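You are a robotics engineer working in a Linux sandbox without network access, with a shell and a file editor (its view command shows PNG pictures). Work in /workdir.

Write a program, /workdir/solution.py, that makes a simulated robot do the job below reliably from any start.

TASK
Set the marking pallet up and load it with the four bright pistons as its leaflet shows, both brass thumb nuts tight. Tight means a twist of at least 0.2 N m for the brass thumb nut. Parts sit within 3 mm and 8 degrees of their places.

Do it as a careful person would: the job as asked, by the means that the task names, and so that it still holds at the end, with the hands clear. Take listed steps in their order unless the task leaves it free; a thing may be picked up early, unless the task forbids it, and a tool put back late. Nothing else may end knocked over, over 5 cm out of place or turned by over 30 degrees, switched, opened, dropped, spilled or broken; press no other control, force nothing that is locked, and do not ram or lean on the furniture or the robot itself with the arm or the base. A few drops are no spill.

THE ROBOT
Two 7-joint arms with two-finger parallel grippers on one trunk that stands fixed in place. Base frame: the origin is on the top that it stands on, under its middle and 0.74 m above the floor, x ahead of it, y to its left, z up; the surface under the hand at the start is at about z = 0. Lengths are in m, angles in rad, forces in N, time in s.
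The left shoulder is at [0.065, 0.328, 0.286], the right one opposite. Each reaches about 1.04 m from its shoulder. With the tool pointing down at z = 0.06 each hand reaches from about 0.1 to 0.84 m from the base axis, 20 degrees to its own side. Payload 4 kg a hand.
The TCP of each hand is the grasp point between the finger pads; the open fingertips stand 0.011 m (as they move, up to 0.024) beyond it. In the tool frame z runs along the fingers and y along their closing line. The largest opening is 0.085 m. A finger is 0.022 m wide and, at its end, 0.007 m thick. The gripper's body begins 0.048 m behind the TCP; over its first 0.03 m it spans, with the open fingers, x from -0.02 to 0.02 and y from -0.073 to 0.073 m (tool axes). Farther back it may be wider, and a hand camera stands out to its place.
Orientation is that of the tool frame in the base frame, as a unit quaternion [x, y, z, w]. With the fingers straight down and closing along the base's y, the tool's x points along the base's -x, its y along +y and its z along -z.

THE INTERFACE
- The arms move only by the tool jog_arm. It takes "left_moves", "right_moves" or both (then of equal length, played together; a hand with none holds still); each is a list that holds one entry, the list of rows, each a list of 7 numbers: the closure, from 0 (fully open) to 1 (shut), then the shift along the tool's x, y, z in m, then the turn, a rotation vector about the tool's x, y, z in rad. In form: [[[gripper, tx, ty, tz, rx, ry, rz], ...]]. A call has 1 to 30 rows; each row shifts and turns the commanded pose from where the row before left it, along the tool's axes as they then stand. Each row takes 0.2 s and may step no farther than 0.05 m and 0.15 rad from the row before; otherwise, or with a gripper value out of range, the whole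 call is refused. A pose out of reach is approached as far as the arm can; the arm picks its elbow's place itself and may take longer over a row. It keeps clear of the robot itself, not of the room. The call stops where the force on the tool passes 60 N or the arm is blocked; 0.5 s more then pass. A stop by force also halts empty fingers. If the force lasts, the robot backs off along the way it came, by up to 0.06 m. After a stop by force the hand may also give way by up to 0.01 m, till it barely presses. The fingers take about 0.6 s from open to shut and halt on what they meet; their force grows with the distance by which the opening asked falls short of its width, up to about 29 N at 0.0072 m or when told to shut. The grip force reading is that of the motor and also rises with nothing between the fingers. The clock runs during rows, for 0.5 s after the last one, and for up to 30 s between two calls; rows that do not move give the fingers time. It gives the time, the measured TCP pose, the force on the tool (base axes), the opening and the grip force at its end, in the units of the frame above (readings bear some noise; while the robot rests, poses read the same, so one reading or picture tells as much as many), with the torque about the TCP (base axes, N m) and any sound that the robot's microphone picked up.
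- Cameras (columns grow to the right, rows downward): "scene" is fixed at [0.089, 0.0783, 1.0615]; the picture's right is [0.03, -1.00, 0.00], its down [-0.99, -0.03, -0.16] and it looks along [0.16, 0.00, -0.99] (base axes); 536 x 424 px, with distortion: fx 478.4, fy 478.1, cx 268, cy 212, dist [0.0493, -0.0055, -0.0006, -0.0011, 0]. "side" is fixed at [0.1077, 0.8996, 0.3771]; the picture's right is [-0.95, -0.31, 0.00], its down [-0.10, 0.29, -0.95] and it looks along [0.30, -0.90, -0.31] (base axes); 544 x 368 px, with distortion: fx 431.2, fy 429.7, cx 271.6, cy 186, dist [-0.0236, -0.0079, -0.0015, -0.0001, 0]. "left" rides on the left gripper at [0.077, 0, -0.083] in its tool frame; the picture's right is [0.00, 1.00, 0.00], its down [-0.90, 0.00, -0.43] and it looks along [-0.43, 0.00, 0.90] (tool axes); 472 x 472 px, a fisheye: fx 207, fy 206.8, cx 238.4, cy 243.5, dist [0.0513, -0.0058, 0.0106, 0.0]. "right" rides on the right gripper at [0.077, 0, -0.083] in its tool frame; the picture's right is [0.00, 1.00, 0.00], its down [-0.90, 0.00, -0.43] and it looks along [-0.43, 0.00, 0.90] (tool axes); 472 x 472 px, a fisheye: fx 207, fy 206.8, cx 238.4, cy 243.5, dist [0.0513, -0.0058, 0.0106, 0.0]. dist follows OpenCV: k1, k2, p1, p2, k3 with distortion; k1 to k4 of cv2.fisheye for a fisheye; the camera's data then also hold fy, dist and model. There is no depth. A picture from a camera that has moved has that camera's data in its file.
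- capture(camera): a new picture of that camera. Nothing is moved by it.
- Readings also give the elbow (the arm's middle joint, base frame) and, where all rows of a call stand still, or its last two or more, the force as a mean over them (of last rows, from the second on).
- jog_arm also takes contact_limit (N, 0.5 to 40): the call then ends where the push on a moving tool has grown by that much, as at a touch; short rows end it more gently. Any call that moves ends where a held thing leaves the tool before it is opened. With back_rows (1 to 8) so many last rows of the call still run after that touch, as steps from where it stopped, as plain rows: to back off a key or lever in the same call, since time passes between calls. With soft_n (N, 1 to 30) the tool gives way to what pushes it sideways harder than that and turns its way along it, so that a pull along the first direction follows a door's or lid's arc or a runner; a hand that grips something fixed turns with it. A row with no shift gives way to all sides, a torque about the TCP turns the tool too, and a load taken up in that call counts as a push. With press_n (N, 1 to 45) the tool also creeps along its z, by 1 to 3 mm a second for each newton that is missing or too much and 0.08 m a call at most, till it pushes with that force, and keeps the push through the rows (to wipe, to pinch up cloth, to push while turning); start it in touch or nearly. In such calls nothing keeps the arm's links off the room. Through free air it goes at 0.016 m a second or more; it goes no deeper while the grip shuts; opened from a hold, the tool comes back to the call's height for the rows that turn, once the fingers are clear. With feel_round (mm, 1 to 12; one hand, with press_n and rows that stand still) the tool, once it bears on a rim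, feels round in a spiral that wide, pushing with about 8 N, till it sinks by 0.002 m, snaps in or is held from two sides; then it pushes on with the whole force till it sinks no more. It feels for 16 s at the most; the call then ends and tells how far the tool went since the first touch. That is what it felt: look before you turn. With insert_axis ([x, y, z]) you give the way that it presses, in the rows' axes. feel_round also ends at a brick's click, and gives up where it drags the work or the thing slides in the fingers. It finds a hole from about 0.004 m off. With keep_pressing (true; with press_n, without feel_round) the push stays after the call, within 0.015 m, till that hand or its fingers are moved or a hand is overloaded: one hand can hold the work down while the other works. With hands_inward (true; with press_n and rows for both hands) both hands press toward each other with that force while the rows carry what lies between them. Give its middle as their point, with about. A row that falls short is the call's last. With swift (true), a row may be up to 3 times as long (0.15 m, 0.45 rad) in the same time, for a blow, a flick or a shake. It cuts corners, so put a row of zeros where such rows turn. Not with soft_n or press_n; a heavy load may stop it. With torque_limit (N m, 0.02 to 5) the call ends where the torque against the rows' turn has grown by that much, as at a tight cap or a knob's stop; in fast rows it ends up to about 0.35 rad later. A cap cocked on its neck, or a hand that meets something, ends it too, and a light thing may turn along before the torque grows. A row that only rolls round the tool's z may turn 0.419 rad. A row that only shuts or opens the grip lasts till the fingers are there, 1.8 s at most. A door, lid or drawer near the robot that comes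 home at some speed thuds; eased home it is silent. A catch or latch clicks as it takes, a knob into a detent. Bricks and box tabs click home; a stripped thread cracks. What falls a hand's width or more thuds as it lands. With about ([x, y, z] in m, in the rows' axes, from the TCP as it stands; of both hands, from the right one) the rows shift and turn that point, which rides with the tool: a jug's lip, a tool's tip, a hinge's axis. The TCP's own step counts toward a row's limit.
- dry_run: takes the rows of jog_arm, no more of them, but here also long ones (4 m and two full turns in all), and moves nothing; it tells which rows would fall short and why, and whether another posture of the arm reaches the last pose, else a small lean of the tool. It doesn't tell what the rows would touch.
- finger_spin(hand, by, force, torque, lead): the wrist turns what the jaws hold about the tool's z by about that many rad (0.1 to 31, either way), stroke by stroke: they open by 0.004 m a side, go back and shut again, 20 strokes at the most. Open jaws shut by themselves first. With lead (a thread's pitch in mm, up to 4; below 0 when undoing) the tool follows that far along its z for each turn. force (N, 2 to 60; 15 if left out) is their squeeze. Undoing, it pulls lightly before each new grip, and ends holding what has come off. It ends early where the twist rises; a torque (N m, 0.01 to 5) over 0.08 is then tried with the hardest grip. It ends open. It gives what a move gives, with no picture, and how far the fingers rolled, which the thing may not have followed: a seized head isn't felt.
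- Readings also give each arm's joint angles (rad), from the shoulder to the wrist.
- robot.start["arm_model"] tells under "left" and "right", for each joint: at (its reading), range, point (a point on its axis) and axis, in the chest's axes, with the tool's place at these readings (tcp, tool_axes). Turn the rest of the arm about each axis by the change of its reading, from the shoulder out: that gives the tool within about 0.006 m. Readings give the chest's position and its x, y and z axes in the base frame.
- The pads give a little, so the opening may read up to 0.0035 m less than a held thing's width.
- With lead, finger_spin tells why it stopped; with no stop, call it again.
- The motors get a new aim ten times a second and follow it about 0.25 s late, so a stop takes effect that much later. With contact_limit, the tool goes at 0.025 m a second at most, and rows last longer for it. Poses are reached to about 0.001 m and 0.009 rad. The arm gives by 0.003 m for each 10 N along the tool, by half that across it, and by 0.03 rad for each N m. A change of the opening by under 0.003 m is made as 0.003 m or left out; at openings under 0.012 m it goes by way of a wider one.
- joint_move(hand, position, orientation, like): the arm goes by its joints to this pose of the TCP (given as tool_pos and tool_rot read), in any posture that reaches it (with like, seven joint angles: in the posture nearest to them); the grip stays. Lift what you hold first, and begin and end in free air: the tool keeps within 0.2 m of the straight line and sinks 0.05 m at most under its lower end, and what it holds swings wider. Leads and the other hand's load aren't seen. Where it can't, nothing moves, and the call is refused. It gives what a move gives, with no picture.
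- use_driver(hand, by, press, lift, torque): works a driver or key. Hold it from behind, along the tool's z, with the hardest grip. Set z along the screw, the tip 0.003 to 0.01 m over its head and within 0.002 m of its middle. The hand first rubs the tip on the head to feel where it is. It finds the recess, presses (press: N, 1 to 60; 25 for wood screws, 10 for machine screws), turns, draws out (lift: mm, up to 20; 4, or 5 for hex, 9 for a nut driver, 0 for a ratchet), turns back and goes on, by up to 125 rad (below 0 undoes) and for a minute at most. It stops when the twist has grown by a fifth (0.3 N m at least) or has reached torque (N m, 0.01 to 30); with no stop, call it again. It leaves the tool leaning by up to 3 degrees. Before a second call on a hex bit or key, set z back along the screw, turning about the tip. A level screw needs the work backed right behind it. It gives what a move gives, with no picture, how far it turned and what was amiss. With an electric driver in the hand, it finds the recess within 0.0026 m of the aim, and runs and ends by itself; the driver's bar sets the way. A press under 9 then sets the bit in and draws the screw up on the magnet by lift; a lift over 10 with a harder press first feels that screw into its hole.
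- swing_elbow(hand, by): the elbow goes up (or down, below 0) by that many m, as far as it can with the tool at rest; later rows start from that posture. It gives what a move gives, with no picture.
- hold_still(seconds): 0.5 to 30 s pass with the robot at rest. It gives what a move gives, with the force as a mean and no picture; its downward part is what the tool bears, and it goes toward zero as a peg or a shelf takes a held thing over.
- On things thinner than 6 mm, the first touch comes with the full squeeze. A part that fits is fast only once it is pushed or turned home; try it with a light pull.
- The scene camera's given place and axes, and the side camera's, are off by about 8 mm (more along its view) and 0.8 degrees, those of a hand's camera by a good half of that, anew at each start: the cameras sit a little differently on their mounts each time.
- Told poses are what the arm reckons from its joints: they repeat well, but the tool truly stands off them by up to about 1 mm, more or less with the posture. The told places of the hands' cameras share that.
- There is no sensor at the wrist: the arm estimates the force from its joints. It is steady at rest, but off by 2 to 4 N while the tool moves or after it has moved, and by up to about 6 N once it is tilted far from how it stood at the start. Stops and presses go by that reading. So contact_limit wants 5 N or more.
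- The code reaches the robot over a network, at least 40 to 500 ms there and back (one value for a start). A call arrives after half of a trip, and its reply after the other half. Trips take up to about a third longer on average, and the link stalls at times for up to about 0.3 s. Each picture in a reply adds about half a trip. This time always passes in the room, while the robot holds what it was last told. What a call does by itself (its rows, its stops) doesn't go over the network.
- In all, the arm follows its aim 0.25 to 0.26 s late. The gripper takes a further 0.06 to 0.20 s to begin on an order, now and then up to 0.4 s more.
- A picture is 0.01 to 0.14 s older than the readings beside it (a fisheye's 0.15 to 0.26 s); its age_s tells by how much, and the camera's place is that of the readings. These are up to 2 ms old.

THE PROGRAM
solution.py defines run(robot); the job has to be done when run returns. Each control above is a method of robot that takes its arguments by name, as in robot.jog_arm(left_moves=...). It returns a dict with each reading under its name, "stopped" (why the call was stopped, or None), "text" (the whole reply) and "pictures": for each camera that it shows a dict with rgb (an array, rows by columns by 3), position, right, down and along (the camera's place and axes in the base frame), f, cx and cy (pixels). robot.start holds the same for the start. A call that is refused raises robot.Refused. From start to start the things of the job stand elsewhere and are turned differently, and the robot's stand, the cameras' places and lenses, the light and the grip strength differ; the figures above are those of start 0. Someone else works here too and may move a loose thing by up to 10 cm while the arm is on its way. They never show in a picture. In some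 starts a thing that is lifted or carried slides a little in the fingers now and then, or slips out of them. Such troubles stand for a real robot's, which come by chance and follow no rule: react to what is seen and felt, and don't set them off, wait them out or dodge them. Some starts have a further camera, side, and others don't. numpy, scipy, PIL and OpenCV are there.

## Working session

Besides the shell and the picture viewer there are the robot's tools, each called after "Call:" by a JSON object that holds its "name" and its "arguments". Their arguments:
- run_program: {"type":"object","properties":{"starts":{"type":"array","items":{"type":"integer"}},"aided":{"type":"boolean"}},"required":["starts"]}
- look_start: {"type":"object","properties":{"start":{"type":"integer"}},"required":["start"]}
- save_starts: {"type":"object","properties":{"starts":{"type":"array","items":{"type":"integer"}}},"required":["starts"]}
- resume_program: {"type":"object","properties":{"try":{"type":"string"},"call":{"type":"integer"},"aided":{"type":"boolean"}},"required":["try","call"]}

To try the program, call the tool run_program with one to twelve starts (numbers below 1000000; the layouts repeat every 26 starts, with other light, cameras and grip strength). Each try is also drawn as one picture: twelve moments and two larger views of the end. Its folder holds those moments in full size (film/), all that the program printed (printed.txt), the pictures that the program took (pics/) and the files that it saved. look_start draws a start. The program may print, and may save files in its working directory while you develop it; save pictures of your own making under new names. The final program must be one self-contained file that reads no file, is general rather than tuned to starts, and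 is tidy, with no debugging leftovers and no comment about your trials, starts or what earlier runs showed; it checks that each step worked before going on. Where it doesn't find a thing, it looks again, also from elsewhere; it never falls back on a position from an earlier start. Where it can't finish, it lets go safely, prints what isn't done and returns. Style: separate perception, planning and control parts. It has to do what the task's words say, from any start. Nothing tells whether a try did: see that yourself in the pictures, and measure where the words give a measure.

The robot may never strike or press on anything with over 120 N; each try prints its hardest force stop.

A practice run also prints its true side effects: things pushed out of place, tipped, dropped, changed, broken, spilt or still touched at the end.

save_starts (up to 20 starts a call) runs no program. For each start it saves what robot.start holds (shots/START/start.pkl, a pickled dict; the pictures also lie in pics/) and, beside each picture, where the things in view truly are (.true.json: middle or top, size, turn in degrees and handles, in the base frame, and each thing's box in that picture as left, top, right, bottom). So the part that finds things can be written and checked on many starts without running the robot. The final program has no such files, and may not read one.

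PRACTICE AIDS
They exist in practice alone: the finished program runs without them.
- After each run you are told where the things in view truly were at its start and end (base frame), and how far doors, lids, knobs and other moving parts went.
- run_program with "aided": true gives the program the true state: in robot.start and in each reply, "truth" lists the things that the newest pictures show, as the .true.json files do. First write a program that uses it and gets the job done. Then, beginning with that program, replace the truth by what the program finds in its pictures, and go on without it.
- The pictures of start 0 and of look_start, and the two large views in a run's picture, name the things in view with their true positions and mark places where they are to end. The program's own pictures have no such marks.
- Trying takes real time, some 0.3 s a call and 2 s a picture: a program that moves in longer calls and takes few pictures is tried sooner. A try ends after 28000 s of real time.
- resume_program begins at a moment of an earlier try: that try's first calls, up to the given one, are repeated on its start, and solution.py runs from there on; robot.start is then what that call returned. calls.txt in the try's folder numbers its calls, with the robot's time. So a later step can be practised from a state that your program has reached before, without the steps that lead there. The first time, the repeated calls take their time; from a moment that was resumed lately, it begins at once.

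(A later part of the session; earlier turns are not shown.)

```bash
cd /workdir && cat src/75_scout.py src/80_handler.py
```

```text
# ======================================================================================
# Control: getting about and looking
# ======================================================================================

CALIBRATION_VIEWS = ((0.36, 0, 0, (0, 0)), (0.25, -70, 0, (0, 22)), (0.19, -150, 0, (-12, 0)),
                     (0.25, 0, -15, (10, 0)), (0.25, 70, 0, (0, -22)))
INSPECTION_VIEWS = ((0.24, 0, 0, (0, 24)), (0.24, 0, 0, (0, -24)))
PLAIN_BORE = 0.6


class Scout:
    """Takes the arms through free space, and keeps the scene up to date from their cameras."""

    def __init__(self, robot):
        self.rig, self.scene = Rig(robot), Scene()
        self.cameras = list(robot.start["pictures"])
        self.first_views = [self.rig.view(picture) for picture in robot.start["pictures"].values()]
        self.arm = None

    def planner(self, arm, but=None):
        other = self.rig.other(arm)
        solid = self.scene.obstacles(but) + self.rig.stand + other.solid(other.rest)
        return Planner(arm.chain, solid, arm.posture)

    def reach(self, arm, posture):
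        """Takes an arm to a posture by a free route; tells whether it got there."""
        for _ in range(3):
            solid = self.scene.obstacles() + self.rig.stand + self.rig.other(arm).solid()
            route = Space(arm.chain, solid).route(arm.posture, posture, arm.balls())
            if route is not None and arm.follow(route):
                return True
            self.check_load(arm)
            if arm.tool[2, 3] < 2 * CARRY_HEIGHT:
                arm.rise(0.03, step=0.005, contact_limit=12)
            elif route is None:
                break
        return False

    def go(self, arm, posture):
        if not self.reach(arm, posture):
            raise Trouble("found no way for the arm")
        self.check_load(arm)

    def check_load(self, arm):
        if arm.has_lost_load():
            kind, arm.kind = arm.kind, None
            self.scene.expect_change(arm.tool[:3, 3], kind)
            raise Trouble(f"the {kind.name} slipped out of the fingers")

    def park(self, arm):
        if travel(arm.posture, arm.rest) > 0.1:
            self.go(arm, arm.rest)

    def employ(self, arm):
        """Clears the way for one arm, and measures its camera if that is still to do."""
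        self.park(self.rig.other(arm))
        if arm.mount is None:
            self.calibrate(arm)
        self.arm = arm

    def view_from(self, arm, point, distance, **wishes):
        """A picture of a point, or None if the arm can't get where it would show it."""
        posture = self.planner(arm).vantage(point, distance, **wishes)
        if posture is None or not self.reach(arm, posture):
            return None
        arm.set_opening(FULL_OPENING)
        return self.rig.look(arm)

    def look_at(self, point, distance, focus=None, **wishes):
        view = self.view_from(self.arm, point, distance, **wishes)
        if view:
            self.scene.update(view, focus if focus and self.scene.in_sight(view, focus) else None)

    def find_bore(self, piston):
        """Looks at a standing piston from the sides, first where its pin bore seems to be, till that shows plainly."""
        facing = self.arm.facing(piston.middle)
        for side in facing + np.radians([45, -45, 90, 0, 70]):
            if piston.bore >= PLAIN_BORE or piston.fallen or piston not in self.scene.parts:
                return
            side = yaw_of(piston.frame) + np.pi / 2 if piston.bore > 0 else side
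            turns = {sign: wrap(side - sign * math.radians(70) - facing, np.pi) for sign in (-1, 1)}
            sign = min(turns, key=lambda sign: abs(turns[sign]))
            self.look_at(piston.middle, 0.2, piston, yaw=facing + turns[sign], bearing=np.radians([-20, sign * 45]))

    def pallet_views(self, arm, layout, offset=0.0):
        """Pictures of the pallet from distances, yaws, pitches and bearings; yaw 0 faces away from the arm."""
        centre = self.scene.pallet[:3, 3]
        views = [self.view_from(arm, centre, distance, yaw=arm.facing(centre) + offset + math.radians(yaw),
                                pitch=math.radians(pitch), bearing=np.radians(bearing))
                 for distance, yaw, pitch, bearing in layout]
        return [view for view in views if view]

    def calibrate(self, arm):
        """Measures a hand's camera on the pallet, and the pallet with it."""
        scene = self.scene
        for offset in (0.0, 0.5, -0.5):
            views = self.pallet_views(arm, CALIBRATION_VIEWS, offset)
            if len(views) < 3:
                continue
            pallet = scene.pallet if scene.views else levelled(find_pallet(views[0]).frame)
            mount, fit = calibrate([(view, view.blockers + scene.solids()) for view in views], pallet)
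            if fit.support > 0.7:
                break
        else:
            raise Trouble(f"the {arm.side} hand's camera could not be measured")
        arm.mount = mount
        scene.set_pallet(fit.frame)
        for view in views:
            view.trust = 1
        if not scene.views:
            scene.read_layout(self.first_views + views)
        for view in views:
            scene.update(view)

    def find_layout(self):
        """Finds the pallet; where the arms may hide it, they are drawn up and aside for another look."""
        self.scene.read_layout(self.first_views)
        for _ in range(2):
            if self.scene.pallet is None:
                for arm in self.rig.arms:
                    arm.jog(shifted(arm.aim, [0, math.copysign(0.1, arm.chain.shoulder[1]), 0.04]), contact_limit=12)
                self.first_views = [self.rig.capture(camera) for camera in self.cameras]
                self.scene.read_layout(self.first_views)
        if self.scene.pallet is None:
            raise Trouble("found no pallet")

    def survey(self):
        """Finds the pallet, the kit board and all the parts."""
        scene = self.scene
        self.find_layout()
        for arm in self.rig.arms:
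            arm.rest = rest_posture(arm.chain, scene.obstacles() + self.rig.stand)
        self.employ(min(self.rig.arms, key=lambda arm: -arm.chain.shoulder[1] * scene.middle()[1]))
        if scene.kit is not None:
            for along in (0.1, -0.06):
                self.look_at(scene.kit[:3, 3] + along * X, 0.26)
        self.search(STEPS, scene.middle())

    def search(self, kinds, near):
        """Follows hints and looks over the bench, from a point outward, till none of some kinds is missing."""
        scene, spots, checked = self.scene, self.scene.ground.spots, []
        wanted = (scene.obstacles()[1:].distance(spots + 0.03 * Z) > 0) & (self.rig.stand.distance(spots) > 0.01)
        wanted &= (spots[..., 1] < scene.bench_end) & (spots[..., 1] > scene.bench_end - 0.9)
        while missing := [kind for kind in kinds if scene.missing(kind)]:
            hints = [hint for hint in scene.hints(missing, near) if all(norm(hint[0] - p) > 0.04 for p in checked)]
            if hints:
                point, part = hints[0]
                checked.append(point)
                self.look_at(point, 0.17, part)
            elif (spot := scene.ground.next_search(wanted, near)) is not None:
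                self.look_at(spot, 0.27)
            else:
                return

    def inspect(self):
        """Looks at the pallet from two sides, and checks that what was seated still is."""
        square = wrap(yaw_of(self.scene.pallet) + np.pi / 2 - self.arm.facing(self.scene.pallet[:3, 3]), np.pi)
        views = self.pallet_views(self.arm, INSPECTION_VIEWS, square)
        for view in views:
            self.scene.follow_pallet(view)
        self.scene.check_seated(views)
        for view in views:
            self.scene.update(view)
# ======================================================================================
# Control: taking and putting parts
# ======================================================================================

REGRASP, ARM_CHANGE, AWKWARD = 2.0, 3.0, 8.0


class Handler:
    """Takes parts and puts them down, and checks each move by sight and by feel."""

    def __init__(self, scout):
        self.scout, self.rig, self.scene = scout, scout.rig, scout.scene
        self.shunned = []

    # ---- where a part can go ----

    def place_targets(self, part):
        """The open places for a part on which no other part lies."""
        kind, strays = part.kind, joined(other.solid for other in self.scene.strays() if other is not part)
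        targets = [place_target(kind, self.scene.pallet, goal) for goal in self.scene.open_goals(kind)]
        return [t for t in targets if strays.distance(apply(t.frames[0], kind.model.hull)).min() > 0]

    def bench_targets(self, part):
        """Ways of putting a part down on the bench; on its side only if it doesn't stand upright now."""
        kind, spots = part.kind, spare_spots(self.scene, part, [arm.chain for arm in self.rig.arms], self.rig.stand)
        may_lie = 90 in kind.falls and part.fallen
        return bench_targets(kind, spots, False) + bench_targets(kind, spots if may_lie else [], True)

    def stopovers(self, part, places_open):
        """Bench targets from which a part can go on to its place; for a fallen one any will do in the end."""
        kind, targets = part.kind, self.bench_targets(part)
        for target in targets:
            target.cost = 30 + 10 * tilt_of(target.frames[0]) if part.fallen else np.inf
        for arm in self.rig.arms:
            planner, extra = self.scout.planner(arm, part), REGRASP + ARM_CHANGE * (arm is not self.scout.arm)
            grasps = planner.grasps_for(kind, places_open)
            for target in targets:
                standing = Part(kind, target.frames[0], STEADY)
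                station = planner.picking(standing, places_open, grasps, limit=target.cost - extra)
                target.cost = station.cost + extra if station else target.cost
        return [target for target in targets if np.isfinite(target.cost)]

    def best_way(self, part, targets, best=None):
        """The cost, arm and grasp that bring a part to one of some targets, unless a better way is known."""
        for arm in sorted(self.rig.arms, key=lambda arm: arm is not self.scout.arm) if targets else ():
            extra = ARM_CHANGE * (arm is not self.scout.arm)
            station = self.scout.planner(arm, part).picking(
                part, targets, grasps_of(part.kind), self.shunned, best[0] - extra if best else np.inf)
            best = (station.cost + extra, arm, station, targets) if station else best
        return best

    def choose(self, part):
        """How to take a part: to its place if that can well be done, else to where it can be gripped anew."""
        places_open = self.place_targets(part)
        way = self.best_way(part, places_open)
        if places_open and (not way or way[0] > AWKWARD):
            way = self.best_way(part, self.stopovers(part, places_open), way)
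        if not way:
            self.scout.look_at(part.middle, 0.17, part)
            self.scene.expect_change(self.scene.pallet[:3, 3], part.kind)
            raise Trouble(f"found no way to bring the {part.kind.name} to its place")
        return way[1:]

    # ---- taking ----

    def track(self, arm, part, planned, station, enough=np.inf):
        """Looks at a part again, and gives the station's pose moved along with it."""
        kind = planned.kind
        self.scene.update(self.rig.look(arm), part, enough)
        if part.goal is not None:
            raise Trouble(f"the {kind.name} is in its place already")
        distance, angle = kind.mismatch(part.frame, planned.frame)
        if part not in self.scene.parts or part.kind is not kind or distance > 0.007 or angle > 0.3:
            self.scene.expect_change(planned.middle, kind)
            raise Trouble(f"the {kind.name} is not where it was seen")
        return kind.twin(part.frame, planned.frame, kind.is_round) @ inverse(planned.frame) @ station.tool

    def grip(self, arm, part, planned, station, tool):
        """Brings the fingers round a part and shuts them."""
        kind = part.kind
        stopped = arm.jog(tool, step=0.005, pause=1, contact_limit=9)
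        if stopped and gap(arm.tool, tool)[0] > 0.003:
            raise Trouble(f"the fingers met something on their way to the {kind.name}")
        tool = self.track(arm, part, planned, station, FAIR)
        if gap(tool, arm.aim)[0] > MM or gap(tool, arm.aim)[1] > 0.03:
            arm.jog(tool, step=0.003, contact_limit=9)
        hold = squared(kind, inverse(arm.tool) @ part.frame)
        arm.set_opening(0)
        if abs(arm.opening - kind.width_in(hold)) > 0.004:
            self.scene.expect_change(part.middle, kind)
            part.since = self.scene.epoch
            arm.set_opening(max(arm.opening, kind.width_in(hold)) + PLAY)
            raise Trouble(f"the fingers did not shut on the {kind.name}")
        self.scene.parts.remove(part)
        arm.kind, arm.hold = kind, hold

    def take(self, part):
        """Takes a part and lifts it; gives the targets at which it can be put."""
        planned = copy.copy(part)
        arm, station, targets = self.choose(part)
        self.scout.employ(arm)
        self.shunned.append(station.tool)
        self.scout.go(arm, station.entry)
        arm.set_opening(self.scout.planner(arm, part).widest_opening(part.kind.width_in(station.hold), station.tool))
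        tool = self.track(arm, part, planned, station)
        if not part.trusted:
            raise Trouble(f"what was taken for a {part.kind.name} does not look like one from near")
        hover = tool @ pose(-HOVER * Z)
        arm.jog(hover)
        try:
            self.grip(arm, part, planned, station, tool)
        except Trouble:
            arm.jog(hover)
            raise
        self.shunned.clear()
        lift = max(least_lift(arm.kind), carry_lift(arm.kind, part.frame))
        if arm.chain.refine(arm.posture, shifted(arm.aim, (lift + 0.02) * Z), 8)[1] > MM:
            lift = least_lift(arm.kind)
        arm.rise(lift, step=0.015)
        self.scout.check_load(arm)
        return targets

    # ---- putting ----

    def measure_hold(self, arm):
        """Looks at the held part and the pallet in one picture."""
        self.scout.check_load(arm)
        view = self.rig.look(arm)
        fit = self.scene.find_held(view, arm.kind, arm.tool, arm.hold)
        if fit.support > 0.4:
            arm.hold = fit.frame
        view.blockers += arm.load().moved(arm.tool).grown(MM)
        self.scene.follow_pallet(view)
        return view

    def seat_pose(self, arm, station):
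        """The tool's pose that has the held part at its target."""
        frame = station.tool @ station.hold
        if station.target.goal is not None:
            frame = arm.kind.twin(self.scene.pallet @ station.target.goal, frame)
        return frame @ inverse(arm.hold)

    def lower(self, arm, seat, slack):
        """Lets the held part down, feeling for the way in where it catches; tells whether it got near enough."""
        for attempt in range(3):
            if attempt:
                arm.feel_for_hole(10, 0.003)
            arm.rise(seat[2, 3] - 0.002 - arm.aim[2, 3], step=0.003, contact_limit=8)
            self.scout.check_load(arm)
            if arm.tool[2, 3] - seat[2, 3] < slack:
                return True
        return False

    def swing_tab(self, arm, seat, offset):
        """Dips the held pin into a tab that lies off the pallet's hole, and draws it over that hole."""
        arm.jog(shifted(seat, offset + (PIN.entry + 0.002) * Z))
        if not self.lower(arm, seat, PIN.entry - TAB_HEIGHT * MM / 2):
            return False
        if arm.tool[2, 3] - seat[2, 3] > 0.005:
            arm.jog(shifted(arm.aim, MM * Z - offset), step=0.003)
        return True

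    def insert(self, arm, station):
        """Lines the held part up over its target by sight and lets it down; tells whether it got there."""
        kind, goal = arm.kind, station.target.goal
        entry = 0.0 if goal is None else kind.entry
        seat = self.seat_pose(arm, station)
        arm.jog(shifted(seat, (arm.aim[2, 3] - seat[2, 3]) * Z))
        arm.jog(shifted(seat, (entry + 0.007) * Z), step=0.005, pause=1, contact_limit=12)
        view = self.measure_hold(arm)
        seat = self.seat_pose(arm, station)
        if gap(arm.tool, shifted(seat, (entry + 0.007) * Z))[0] > 0.012:
            return False
        if goal is None:
            return self.lower(arm, shifted(seat, -0.004 * Z), np.inf)
        if kind is PIN:
            self.scene.follow_tab(view, goal)
        if kind is PIN and norm(offset := self.scene.tab_offset(goal)) > 0.8 * MM:
            if not self.swing_tab(arm, seat, offset):
                return False
        else:
            arm.jog(shifted(seat, (entry + 0.002) * Z))
        return self.lower(arm, shifted(seat, kind.proud * Z), 0.0025 if kind in PISTONS else 0.005)

    def bring(self, arm, targets):
        """Carries the held part to one of some targets; gives the station if it's ready to be let go there."""
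        shunned = []
        for _ in range(4):
            station = self.scout.planner(arm).placing(arm.kind, arm.hold, targets, shunned) if targets else None
            if station is None:
                break
            if not self.scout.reach(arm, station.entry):
                shunned.append(station.tool)
                continue
            arm.play([np.zeros(6)])
            self.measure_hold(arm)
            seat = self.seat_pose(arm, station)
            targets = [t if t.goal is None else place_target(arm.kind, self.scene.pallet, t.goal) for t in targets]
            if gap(seat, station.tool)[0] > 0.02 or gap(seat, station.tool)[1] > 0.2:
                continue
            height = arm.aim[2, 3]
            if self.insert(arm, station):
                return station
            arm.rise(max(0.0, height - arm.aim[2, 3]), step=0.012)
        return None

    def draw_back(self, arm, width):
        """Opens the fingers, lifts them clear and gives a picture of what they held."""
        arm.set_opening(max(arm.opening, width + PLAY))
        arm.rise(0.05, step=0.012, pause=1)
        return self.rig.look(arm)

    def let_go(self, arm, station):
        """Releases the held part, and looks whether it stays where it was put."""
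        scene, kind, goal, frame = self.scene, arm.kind, station.target.goal, arm.tool @ arm.hold
        if goal is not None:
            frame = shifted(kind.twin(scene.pallet @ goal, frame, kind.symmetry == 1), kind.proud * Z)
        arm.kind = None
        view = self.draw_back(arm, kind.width_in(arm.hold))
        part = scene.find_seated(view, kind, frame)
        scene.parts.append(part)
        if kind is PIN and goal is not None:
            scene.follow_tab(view, goal)
        scene.notice_seated(part, DOUBTFUL)
        if part.goal is not None or part.score > SURE and scene.stud_under(part) is not None:
            scene.follow_pallet(view)
        else:
            scene.expect_change(frame[:3, 3], kind)
            scene.update(view, part)
        arm.rise(max(0.0, arm.chain.tool(station.entry)[2, 3] - arm.aim[2, 3]))

    def put(self, targets):
        """Puts the held part at one of some targets, or failing that on the bench."""
        arm = self.scout.arm
        station = self.bring(arm, targets)
        if station is None:
            self.put_aside(arm)
        else:
            self.let_go(arm, station)

    def put_aside(self, arm):
        """Puts the held part on a free spot of the bench, or failing that right where it is."""
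        station = self.bring(arm, self.bench_targets(Part(arm.kind, arm.tool @ arm.hold, LEANING)))
        if station is None:
            arm.rise(-apply(arm.tool, arm.balls()[:, :3])[:, 2].min(), step=0.004, contact_limit=8)
            station = Station(arm.tool, arm.posture, 0.0, Target(None), arm.hold)
        self.let_go(arm, station)

    # ---- the thumb nuts ----

    def felt_twist(self, arm):
        """Turns a nut a little with the hardest grip; its twist is what the wrist loses on letting go."""
        arm.set_opening(0)
        arm.jog(arm.aim @ flat_pose(0, 0, 0, 0.1))
        gripped = arm.torque[2]
        arm.set_opening(NUT.width + PLAY)
        return gripped - arm.torque[2]

    def screw_down(self, arm, tool):
        """Spins a nut down its stud and tightens it; tells whether it is felt to be tight.

        A leaning hand wanders off the nut as it spins, so it is set back on it more often.
        """
        stint = 15.0 if np.pi - tilt_of(tool) < 0.02 else 5.0
        for spun in np.arange(0, 80, stint):
            height = max(NUT.proud - spun / (2 * np.pi) * THREAD_PITCH * MM, MM)
            aim = shifted(tool @ flat_pose(0, 0, 0, yaw_of(inverse(tool) @ arm.aim)), height * Z)
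            arm.set_opening(NUT.width + 2 * PLAY)
            if arm.jog(aim, step=0.005, contact_limit=9) and gap(arm.tool, aim)[0] > 0.004:
                return False
            if arm.spin(stint, 1.6 * TIGHT, THREAD_PITCH):
                arm.make_room_to_roll(0.9)
                twists = []
                while len(twists) < 8 and max(twists, default=0) < 1.25 * TIGHT:
                    twists.append(self.felt_twist(arm))
                if max(twists) > TIGHT:
                    return True
        return False

    def tighten(self, nut):
        """Tightens a nut that sits on its stud; it counts once it is felt to be tight and seen to be down."""
        scene, seat = self.scene, self.scene.pallet @ self.scene.stud_under(nut)
        ways = [(arm, self.scout.planner(arm, nut).spinning(seat)) for arm in self.rig.arms]
        arm, station = min(((arm, station) for arm, station in ways if station), default=(None, None),
                           key=lambda way: way[1].cost + ARM_CHANGE * (way[0] is not self.scout.arm))
        if station is None:
            raise Trouble("found no way to turn the thumb nut")
        self.scout.employ(arm)
        self.scout.go(arm, station.entry)
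        tight = self.screw_down(arm, station.tool)
        view = self.draw_back(arm, NUT.width + PLAY)
        seen = scene.find_seated(view, NUT, seat, nut)
        if tight:
            scene.claim_goal(seen)
        if seen.goal is None:
            scene.expect_change(seat[:3, 3], NUT)
            scene.update(view, nut)
            raise Trouble("a thumb nut is not tight yet")
        vars(nut).update(vars(seen))
```

```bash
cd /workdir && cat src/58_scene.py src/90_job.py
```

```text
class Scene:
    """What is known of the bench, kept up to date from the hands' pictures."""

    def __init__(self):
        self.views, self.parts, self.leaflets = [], [], []
        self.pallet = self.kit = self.bench_end = self.changed = None
        self.clutter, self.ground = Solid(), Ground()
        self.leads, self.upset, self.epoch = [], {PIN}, 0

    def read_layout(self, views):
        """Finds the things that stay where they are; what a picture doesn't show is kept."""
        if self.pallet is None:
            fits = [find_pallet(view) for view in views]
            fit = max(fits, key=lambda f: f.support * min(1, f.counts[0] / 400))
            if fit.support < 0.6 or fit.counts[0] < 300:
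                return
            self.pallet = levelled(fit.frame)
        kit = find_kit(views, self.pallet)
        self.kit = self.kit if kit is None else kit
        self.leaflets = find_leaflets(views) or self.leaflets
        beyond = (self.pallet if self.kit is None else self.kit)[1, 3] + 0.08
        self.bench_end = find_bench_end(views, beyond) or self.bench_end or beyond

    def middle(self):
        """The middle of the work place."""
        return np.mean([frame[:3, 3] for _, frame in self.boards()], axis=0)

    def expect_change(self, point, kind):
        """Notes that things near a point may no longer lie as they were seen, and that a kind may have fallen."""
        self.changed, self.epoch, self.leads = np.array(point) * [1, 1, 0], len(self.views), []
        self.upset.add(kind)

    def boards(self):
        return [(model, frame) for model, frame in ((PALLET, self.pallet), (KIT, self.kit)) if frame is not None]

    def furniture(self):
        things = self.boards() + [(LEAFLET, frame) for frame in self.leaflets]
        return joined(model.solid.moved(frame) for model, frame in things)

    def room(self):
        """The bench top, the wall behind the leaflets, and the space past the bench's end behind the arm."""
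        wall = min([frame[0, 3] for frame in self.leaflets], default=0.55) / MM + 190
        return (block((-1500, 1500), (-2000, 2000), (-200, 0)) + block((wall, 1500), (-2000, 2000), (0, 2000))
                + block((-900, 50), (self.bench_end / MM, 2000), (0, 2000)) + self.stands())

    def stands(self):
        return joined(LEAFLET_STAND.moved(frame) for frame in self.leaflets)

    def obstacles(self, but=None):
        return self.room() + self.furniture() + self.clutter + self.solids(but)

    def solids(self, but=None):
        return joined(part.solid for part in self.parts if part is not but)

    def sight(self, view, but=None):
        """A picture with all that may hide something in it."""
        return view, view.blockers + self.furniture().grown(-0.7 * MM) + self.solids(but).grown(-0.3 * MM)

    def level_under(self, view, ray):
        """The height of the board or bench top on which a thing along this ray would stand."""
        levels = [0.0]
        for model, frame in self.boards():
            point = view.eye + ray * (frame[2, 3] + 0.02 - view.eye[2]) / ray[2]
            edge = np.min(model.blob.half[0, :2] - np.abs(apply(inverse(frame), point)[:2]))
            levels = [frame[2, 3]] + levels * int(edge < 0.03) if edge > -0.015 else levels
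        return levels

    def loose(self, kind):
        return [part for part in self.parts if part.kind is kind and part.goal is None]

    def missing(self, kind):
        return sum(part.kind is kind and part.trusted for part in self.parts) < len(kind.goals)

    def hints(self, kinds, near):
        """Points worth a close look for some kinds, the best first, each with the doubtful part there, if any."""
        colours = {kind.model.colour for kind in kinds}
        hints = [(part.score, part.kind.model.colour, part.middle, part)
                 for part in self.parts if part.kind in kinds and not part.trusted]
        hints += [(LIKELY, colour, point, None) for colour, point in self.leads if colour in colours]
        hints = [(score - 0.3 * norm(point - near), *rest, point, part) for score, *rest, point, part in hints]
        return [(point, part) for worth, colour, point, part in sorted(hints, key=lambda hint: -hint[0])
                if worth > LIKELY or colour in BRIGHT]

    def open_goals(self, kind):
        return [goal for goal in kind.goals if all(part.goal is not goal for part in self.parts)]

    def next_kind(self):
        """The kind of the leaflet's first step that is still to do."""
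        return next((kind for kind in STEPS if self.open_goals(kind)), None)

    def claim_goal(self, part, least=LIKELY):
        """Counts a part as seated if it is seen in one of its open places; a pin has to pass through a tab too."""
        for goal in self.open_goals(part.kind):
            distance, angle = part.kind.mismatch(part.frame, self.pallet @ goal)
            if (part.score > least and distance < 0.0025 and angle < 0.12
                    and (part.kind is not PIN or norm(self.tab_offset(goal)) < 0.005)):
                part.goal = goal

    def notice_seated(self, part, least=LIKELY):
        """Counts a part that shows in its place as seated; a nut counts only once it is felt to be tight."""
        if part.kind is not NUT:
            self.claim_goal(part, least)

    def stud_under(self, part):
        """The place of the stud on which a nut sits that is still to be tightened, if it does."""
        for goal in self.open_goals(NUT) if part.kind is NUT and not part.fallen else ():
            offset = (part.frame - self.pallet @ goal)[:3, 3]
            if norm(offset[:2]) < 0.008 and offset[2] > -0.004:
                return goal
        return None

    def strays(self):
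        """Loose parts that lie on the pallet."""
        plate = PALLET.solid[:1].moved(self.pallet)
        return [part for part in self.parts if part.goal is None and part.score > LIKELY
                and plate.distance(part.middle * [1, 1, 0] + 0.01 * Z) < 0.002]

    def witnesses(self, part, view):
        """The sharpest earlier pictures that show a place from other sides than this one does."""
        point, chosen = part.middle, [view]
        earlier = [v for v in self.views[part.since:] if v is not view and v.pixel_size(point) < 2.2 * MM]
        for other in sorted(earlier[-40:], key=lambda v: v.pixel_size(point)):
            if (all(unit(point - other.eye) @ unit(point - v.eye) < 0.97 for v in chosen)
                    and other.sees(point) and other.blockers.entry(other.eye, point) > 1):
                chosen.append(other)
        return chosen[1:3]

    def refine(self, part, view, known=None, reaches=(4, 3, 2, 1.5)):
        """A part fitted to a picture, and to earlier ones as far as they agree."""
        kind, model = part.kind, part.kind.model
        sights = [self.sight(v, known) for v in [view] + self.witnesses(part, view)]
        frame = part.frame
        fit = fit_edges(model, frame, sights[:1], part.spread, reaches)
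        if fit.supports[0] > 0.35 and len(sights) > 1:
            joint = fit_edges(model, fit.frame if part.spread is STEADY else frame, sights, part.spread, reaches)
            if joint.supports[0] > fit.supports[0] - 0.08:
                fit = joint
        strain = 0.0
        if part.spread is STEADY:
            middle = apply(fit.frame, model.middle)
            strain = 0.3 * ramp(abs(middle[2] - part.middle[2]), 0.003, 0.007)
            fit.frame = turned(fit.frame, swing(fit.frame[:3, :3] @ frame[2, :3], Z), middle)
            fit.frame[2, 3] = frame[2, 3]
        elif fit.supports[0] > 0.35:
            fit = self.rested(model, fit, sights[:len(fit.supports)])
        agreeing = sum(max(0, support - 0.4) for support in fit.supports[1:])
        score = fit.supports[0] + 0.15 * agreeing + 0.03 * (part.spread is STEADY) - strain
        if kind in PISTONS:
            score *= ramp(crown_share(kind, fit.frame, *sights[0]), 0.55, 0.9)
        if kind is SLEEVE:
            outline, _ = match_outlines(view, model, fit.frame[None], sights[0][1], self.lookalikes("dark", known))
            score *= ramp(outline[0], 0.15, 0.6)
        if tilt_of(fit.frame) > FALLEN:
            score -= 0.2 * ramp(abs(self.clearance(model, fit.frame, known)), 0.003, 0.01)
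        return Part(kind, fit.frame, part.spread, score, part.since, view.pixel_size(part.middle), None, fit.counts[0])

    def orient(self, part, view, known=None):
        """Settles what a part's outline leaves open: where a piston's bore points, which end of the key is its top."""
        model, point = part.kind.model, part.middle
        if part.kind is KEY and part.fallen and label_contrast(part.frame, view) < 0:
            part.frame = turned(part.frame, turn(part.frame[:3, 1], np.pi), point)
        if part.kind in PISTONS:
            views = [v for v in self.views[part.since:] if v.sees(point) and v.blockers.entry(v.eye, point) > 1]
            views.sort(key=lambda v: -norm(np.cross(unit(v.eye - point), part.frame[:3, 2])) / v.pixel_size(point))
            sights = [self.sight(v, known) for v in views[:8]]
            sights = [s for s in sights if fit_edges(model, part.frame, [s], STEADY, ()).support > 0.4]
            angle, part.bore = bore_angle(part.kind, part.frame, sights)
            part.frame = part.frame @ flat_pose(0, 0, 0, angle * (part.bore > 0))

    def clearance(self, model, frame, known):
        """How far a thing in this pose would float over all that could bear it, or else sink into it."""
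        seated = joined(part.solid for part in self.parts if part.goal is not None and part is not known)
        return (self.room() + self.furniture() + seated).distance(apply(frame, model.hull)).min()

    def rested(self, model, fit, sights):
        """A fit slid along the line of sight till it touches what lies under it, if the pictures agree."""
        view = sights[0][0]
        ray = unit(apply(fit.frame, model.middle) - view.eye)
        lowest = apply(fit.frame, model.hull)[:, 2].min()
        drop = min((level - lowest for level in self.level_under(view, ray)), key=abs)
        again = fit_edges(model, shifted(fit.frame, ray * drop / ray[2]), sights, (3, 3, 0.2, 1.5, 1.5, 5), (2, 1.5))
        return again if again.support > fit.support - 0.04 else fit

    def seats_near(self, kind, view, ray):
        """The open places of a kind that lie along a ray."""
        frames = [self.pallet @ goal for goal in self.open_goals(kind)]
        return [frame for frame in frames
                if norm(np.cross(apply(frame, kind.model.middle) - view.eye, ray)) < kind.model.blob_radius]

    def guesses(self, kind, fallen, view, ray, known):
        """Poses of a kind, fallen or more or less upright, whose outlines match what is seen along a ray."""
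        tilts, (_, blockers) = kind.falls if fallen else (0,) + kind.leans, self.sight(view, known)
        if not tilts:
            return []
        frames = np.concatenate([resting_poses(kind, tilts, view, ray, level) for level in self.level_under(view, ray)])
        matches = match_outlines(view, kind.model, frames, blockers, self.lookalikes(kind.model.colour, known))
        seats = self.seats_near(kind, view, ray) if kind is self.next_kind() and not fallen else []
        return best_outlines(kind, *matches, 10 if fallen else 4) + [(SURE, frame) for frame in seats]

    def identify(self, view, ray, colour, known=None, tracked=None):
        """The part of this colour that best explains what is seen along a ray, if any does.

        Of two poses that fit alike, the one that accounts for more edges is the better. A kind that
        nothing has upset is taken to be fallen only if it fits much better so.
        """
        kinds = [kind for kind in STEPS if kind.model.colour == colour and self.open_goals(kind)]
        found, since = [tracked] * bool(tracked), known.since if known else self.epoch
        for fallen, kind in itertools.product((False, True), kinds):
            if fallen and kind not in self.upset and any(part.score > CERTAIN for part in found):
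                continue
            for i, (outline, frame) in enumerate(self.guesses(kind, fallen, view, ray, known)):
                rests = np.abs(frame[2, :3]).max() > 0.999 or kind.is_round
                for spread in [STEADY] * int(rests) + [LEANING] * int(not rests or fallen and i < 2):
                    part = self.refine(Part(kind, frame, spread, since=since), view, known)
                    part.score = 0.75 * part.score + 0.25 * outline - fallen * (0.03 if kind in self.upset else 0.1)
                    found.append(part)
        found = [part for part in found if part.score > LIKELY]
        return max(found, default=None, key=lambda part: part.score * (
            1 + part.edges / max(other.edges for other in found if other.kind is part.kind)))

    def lookalikes(self, colour, but=None):
        """Known things that show the same colour."""
        solid = joined(part.solid for part in self.parts if part is not but and part.kind.model.colour == colour)
        if colour in SEATS:
            solid += joined(rod(41, (0, 1), x, y) for x, y in SEATS[colour]).moved(self.pallet)
        return solid

    def unexplained(self, view, colour, but=None):
        """Rays through the middles of the patches of a colour that nothing known accounts for."""
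        mask = (view.layer(colour) * view.unblocked() > 0.5).astype(np.uint8)
        rays = view.rays(np.stack([columns, rows], axis=-1))
        spots = view.eye + rays * (-view.eye[2] / np.minimum(rays[:, 2:], -0.3))
        beyond = 0.0 if colour == "dark" else 0.06
        keep = (rays[:, 2] < -0.3) & (spots[:, 1] < self.bench_end + beyond)
        keep &= (spots[:, 0] > -0.04 - 2 * beyond) & (spots[:, 0] < 0.8)
        hiding = self.lookalikes(colour, but) + self.stands()
        hiding += self.furniture() if colour == "grey" else Solid()
        if colour == "dark":
            hiding += joined(solid.moved(frame) for model, frame in self.boards() for _, solid in model.paints[1:])
            hiding += joined(part.solid for part in self.loose(MASK))
        keep[keep] = np.isinf(hiding.grown(2 * MM).entry(view.eye, spots[keep]))
        mask[rows[~keep], columns[~keep]] = 0
        _, _, stats, centres = cv2.connectedComponentsWithStats(mask)
        radii = [kind.model.blob_radius for kind in STEPS if kind.model.colour == colour]
        found = []
        for area, ray in zip(stats[1:, cv2.CC_STAT_AREA], view.rays(centres[1:])):
            grain = view.pixel_size(view.eye + ray * (0.02 - view.eye[2]) / ray[2])
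            if grain < 2.4 * MM and 0.4 * min(radii) < grain * math.sqrt(area) < 2.6 * max(radii):
                found.append(ray)
        return found

    def in_sight(self, view, part):
        _, blockers = self.sight(view, part)
        points = apply(part.frame, part.kind.model.blob.grown(-MM).hull().reshape(-1, 3))
        points = points[points[:, 2] >= np.median(points[:, 2]) - MM]
        clear = view.sample(view.unblocked(), view.project(points)) > 0.99
        return np.mean(clear & (blockers.entry(view.eye, points) > 1)) > 0.75

    def update(self, view, focus=None, enough=np.inf):
        """Checks the loose parts in a new picture and looks for missing ones.

        The part in focus is identified afresh, unless it fits well enough where it was.
        """
        self.views.append(view)
        for part in [p for p in self.parts if p.goal is None]:
            if part is focus:
                self.recheck(part, view, enough, False)
            elif view.pixel_size(part.middle) < max(MM, 0.8 * part.grain) and self.in_sight(view, part):
                self.recheck(part, view, CERTAIN if part.spread is STEADY else np.inf, part.score > SURE)
        self.find_missing(view)
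        fixed = self.furniture() + self.stands()
        self.ground.note(view, fixed + joined(part.solid for part in self.parts if part.trusted))
        self.clutter = self.ground.clutter(self.bench_end, fixed + self.solids())

    def find_missing(self, view):
        """Adds the missing parts that a picture shows; a bright patch that matches none is kept as a lead."""
        self.leads = [(colour, point) for colour, point in self.leads if self.solids().distance(point) > 0.015]
        for colour in dict.fromkeys(kind.model.colour for kind in STEPS if self.missing(kind)):
            for ray in self.unexplained(view, colour):
                part = self.identify(view, ray, colour)
                if part and (self.solids() + self.stands()).distance(part.middle) > 2 * MM:
                    self.orient(part, view)
                    self.parts.append(part)
                    self.notice_seated(part)
                elif not part and colour in BRIGHT:
                    self.leads.append((colour, view.eye + ray * (0.02 - view.eye[2]) / ray[2]))
        self.parts = [part for part in self.parts if part.trusted or self.missing(part.kind)]

    def recheck(self, part, view, enough, spared):
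        """Fits a part anew; one that isn't confirmed is forgotten, or only doubted if it is to be spared."""
        seen = self.refine(part, view, part)
        if seen.score < enough:
            colour, ray = part.kind.model.colour, unit(part.middle - view.eye)
            if seen.score < SURE:
                patches = [other for other in self.unexplained(view, colour, part)
                           if norm(np.cross(other, part.middle - view.eye)) < 0.025]
                ray = max(patches, key=ray.dot, default=ray)
            seen = self.identify(view, ray, colour, part, seen) or seen
        if seen.score > LIKELY:
            self.orient(seen, view, part)
            vars(part).update(vars(seen))
            self.notice_seated(part)
        elif spared:
            part.score = SURE
        else:
            self.parts.remove(part)

    def check_seated(self, views):
        """Forgets the seated parts that these pictures should show in their places and don't."""
        for part in [p for p in self.parts if p.goal is not None]:
            sights = [self.sight(view, part) for view in views if self.in_sight(view, part)]
            if sights:
                fits = [fit_edges(part.kind.model, shifted(part.frame, lift * MM * Z), sights, SEATED, (4, 3, 2, 1.5))
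                        for lift in (0, 5, 10)]
                best = max(fits, key=lambda fit: fit.support + 0.08 * (fit is fits[0]))
                distance, _ = part.kind.mismatch(best.frame, self.pallet @ part.goal)
                if max(best.supports) < DOUBTFUL or distance > 0.003 and best.support > FAIR:
                    self.parts.remove(part)

    def fit_loaded_pallet(self, view, frame, reaches):
        seated = joined(part.solid for part in self.parts if part.goal is not None)
        loose = joined(part.solid for part in self.parts if part.goal is None)
        blockers = view.blockers + (loose + seated.moved(frame @ inverse(self.pallet))).grown(0.5 * MM)
        return fit_edges(PALLET, frame, [(view, blockers)], (4, 4, 0.4, 0.1, 0.1, 2), reaches)

    def follow_pallet(self, view):
        """Fits the pallet in a new picture, and tells whether it was found.

        Small differences are mostly the arm's own errors and count only in part.
        """
        fit = self.fit_loaded_pallet(view, self.pallet, (3, 2, 1.5, 1.5))
        if fit.counts[0] < 60:
            return True
        if fit.support < SURE:
            anew = levelled(find_pallet(view).frame)
            anew = anew @ flat_pose(0, 0, 0, np.pi * (anew[:, 0] @ self.pallet[:, 0] < 0))
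            fits = [self.fit_loaded_pallet(view, frame, (6, 4, 3, 2, 1.5)) for frame in (self.pallet, anew)]
            fit = max([fit] + [f for f in fits if f.counts[0] > 60], key=lambda f: f.support)
        if fit.support < SURE:
            return False
        distance, _ = gap(fit.frame, self.pallet)
        moved = distance > MM and fit.support > max(0.75, self.fit_loaded_pallet(view, self.pallet, ()).support + 0.15)
        self.set_pallet(between(self.pallet, fit.frame, 1.0 if moved else 0.4 * min(1, MM / distance)))
        return True

    def set_pallet(self, frame):
        frame = levelled(frame)
        for part in self.parts:
            if part.goal is not None:
                part.frame = frame @ inverse(self.pallet) @ part.frame
        self.pallet = frame

    @staticmethod
    def find_held(view, kind, tool, hold):
        """Where a held part sits in the tool's axes; it may have slid down or swung between the pads."""
        sights, fits = [(view, view.blockers)], []
        pivot = apply(hold, np.mean(kind.face[1:]) * MM * Z)
        axes, lean = swing(tool[:3, 2], -Z) @ tool[:3, :3], np.pi - tilt_of(tool)
        for swung in (0, -7, 7, -16, 16, -28, 28):
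            guess = tool @ turned(hold, turn(Y, math.radians(swung)), pivot)
            spread = (0.35 + lean, 0.5, 1.5, 0.3, 3 if swung else 0.7, 1.5)
            for slid in (0, 3, 6, 10):
                fit = fit_edges(kind.model, shifted(guess, -slid * MM * Z), sights, spread, (4, 3, 2, 1.5), axes)
                if not fits or fit.support > 0.7 or not swung and fit.support > FAIR:
                    fits.append((fit.support - 0.05 * bool(slid) - 0.08 * bool(swung), fit))
            best = max(fits, key=lambda option: option[0])[1]
            if best.support > (CERTAIN if swung else LIKELY):
                break
        return Fit(inverse(tool) @ best.frame, best.supports, best.counts)

    def find_seated(self, view, kind, frame, known=None):
        """A part at the pose in which it was put down; a piston hardly stands out against the pallet."""
        fit = fit_edges(kind.model, frame, [self.sight(view, known)], SEATED, (3, 2, 1.5))
        score, spread = fit.support + 0.12 * (kind in PISTONS), STEADY if tilt_of(frame) < 0.1 else LEANING
        return Part(kind, fit.frame, spread, score, len(self.views), view.pixel_size(frame[:3, 3]))

    def spigot_at(self, goal):
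        """The seated spigot whose tab belongs over one of the pins' places."""
        spigots = [part for part in self.parts if part.kind in SPIGOTS and part.goal is not None]
        return next((part for part in spigots if norm((part.goal - goal)[:2, 3]) < 0.05), None)

    def tab_offset(self, goal):
        """How far the hole in a spigot's tab is from the pallet's hole under a pin's place."""
        spigot = self.spigot_at(goal)
        if spigot is None:
            return np.ones(3)
        return (apply(spigot.frame, np.array(TAB_HOLE) * MM) - apply(self.pallet, goal[:3, 3])) * [1, 1, 0]

    def follow_tab(self, view, goal):
        """Fits the turn of the spigot at a pin's place, which is free till it is pinned."""
        part = self.spigot_at(goal)
        seat, sights = self.pallet @ part.goal, [self.sight(view, part)]
        guesses = [part.kind.twin(seat, part.frame, True), *(seat @ pose(matrix=turn(Z, np.radians(range(-35, 36, 7)))))]
        fits = [fit_edges(part.kind.model, guess, sights, (0.3, 0.3, 0.2, 0.1, 0.1, 4), (4, 3, 2, 1.5))
                for guess in guesses]
        best = max(fits, key=lambda fit: fit.support + 0.04 * (fit is fits[0]))
        if best.support > LIKELY:
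            part.frame = best.frame
# ======================================================================================
# Control: the job
# ======================================================================================


class Job:
    """Works through the leaflet's steps in their order."""

    def __init__(self, robot):
        self.scout = Scout(robot)
        self.handler, self.scene = Handler(self.scout), self.scout.scene

    def find(self, kind):
        """The loose parts of a kind, the surest first; looks round where something may have changed."""
        scene, scout = self.scene, self.scout
        changed, scene.changed = scene.changed, None
        if changed is not None and norm(changed[:2] - scene.pallet[:2, 3]) < 0.2:
            scout.inspect()
        if scene.missing(kind):
            scene.ground.searched[:] = False
            if changed is not None:
                scout.look_at(changed, 0.22)
            scout.search([kind], scene.middle() if changed is None else changed)
        parts = [part for part in scene.loose(kind) if part.trusted or part.score > LIKELY and not part.fallen]
        return sorted(parts, key=lambda part: (not part.trusted, part not in scene.strays(), -part.score))

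    def advance(self, kind):
        """Brings one more part of a kind to its place, or nearer to it."""
        parts = self.find(kind)
        if self.scene.next_kind() is not kind:
            return
        if not parts:
            raise Trouble(f"found no {kind.name}")
        part = parts[0]
        if kind in PISTONS:
            self.scout.find_bore(part)
        if self.scene.stud_under(part) is not None:
            self.handler.tighten(part)
        elif part in self.scene.loose(kind):
            self.handler.put(self.handler.take(part))

    def work(self):
        """Each step gets some spare tries, and the pallet is inspected before the next one begins."""
        tries = {kind: 8 + 2 * len(kind.goals) for kind in STEPS}
        while (kind := self.scene.next_kind()) and tries[kind]:
            tries[kind] -= 1
            try:
                self.advance(kind)
                if not self.scene.open_goals(kind):
                    self.scout.inspect()
            except Trouble as trouble:
                print(trouble)
                self.free_hands()

    def free_hands(self):
        for arm in self.scout.rig.arms:
            if arm.kind:
                with contextlib.suppress(Trouble):
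                    self.handler.put_aside(arm)

    def finish(self):
        """Lets go, takes the hands away and reports."""
        self.free_hands()
        for arm in self.scout.rig.arms:
            if arm.rest is not None:
                with contextlib.suppress(Trouble):
                    self.scout.park(arm)
        undone = [f"{len(goals)} x {kind.name}" for kind in STEPS if (goals := self.scene.open_goals(kind))]
        print("Not done: " + ", ".join(undone) if undone else "The pallet is set up and loaded; both nuts are tight.")


def run(robot):
    job = Job(robot)
    try:
        job.scout.survey()
        job.work()
    except Trouble as trouble:
        print(trouble)
    job.finish()
```

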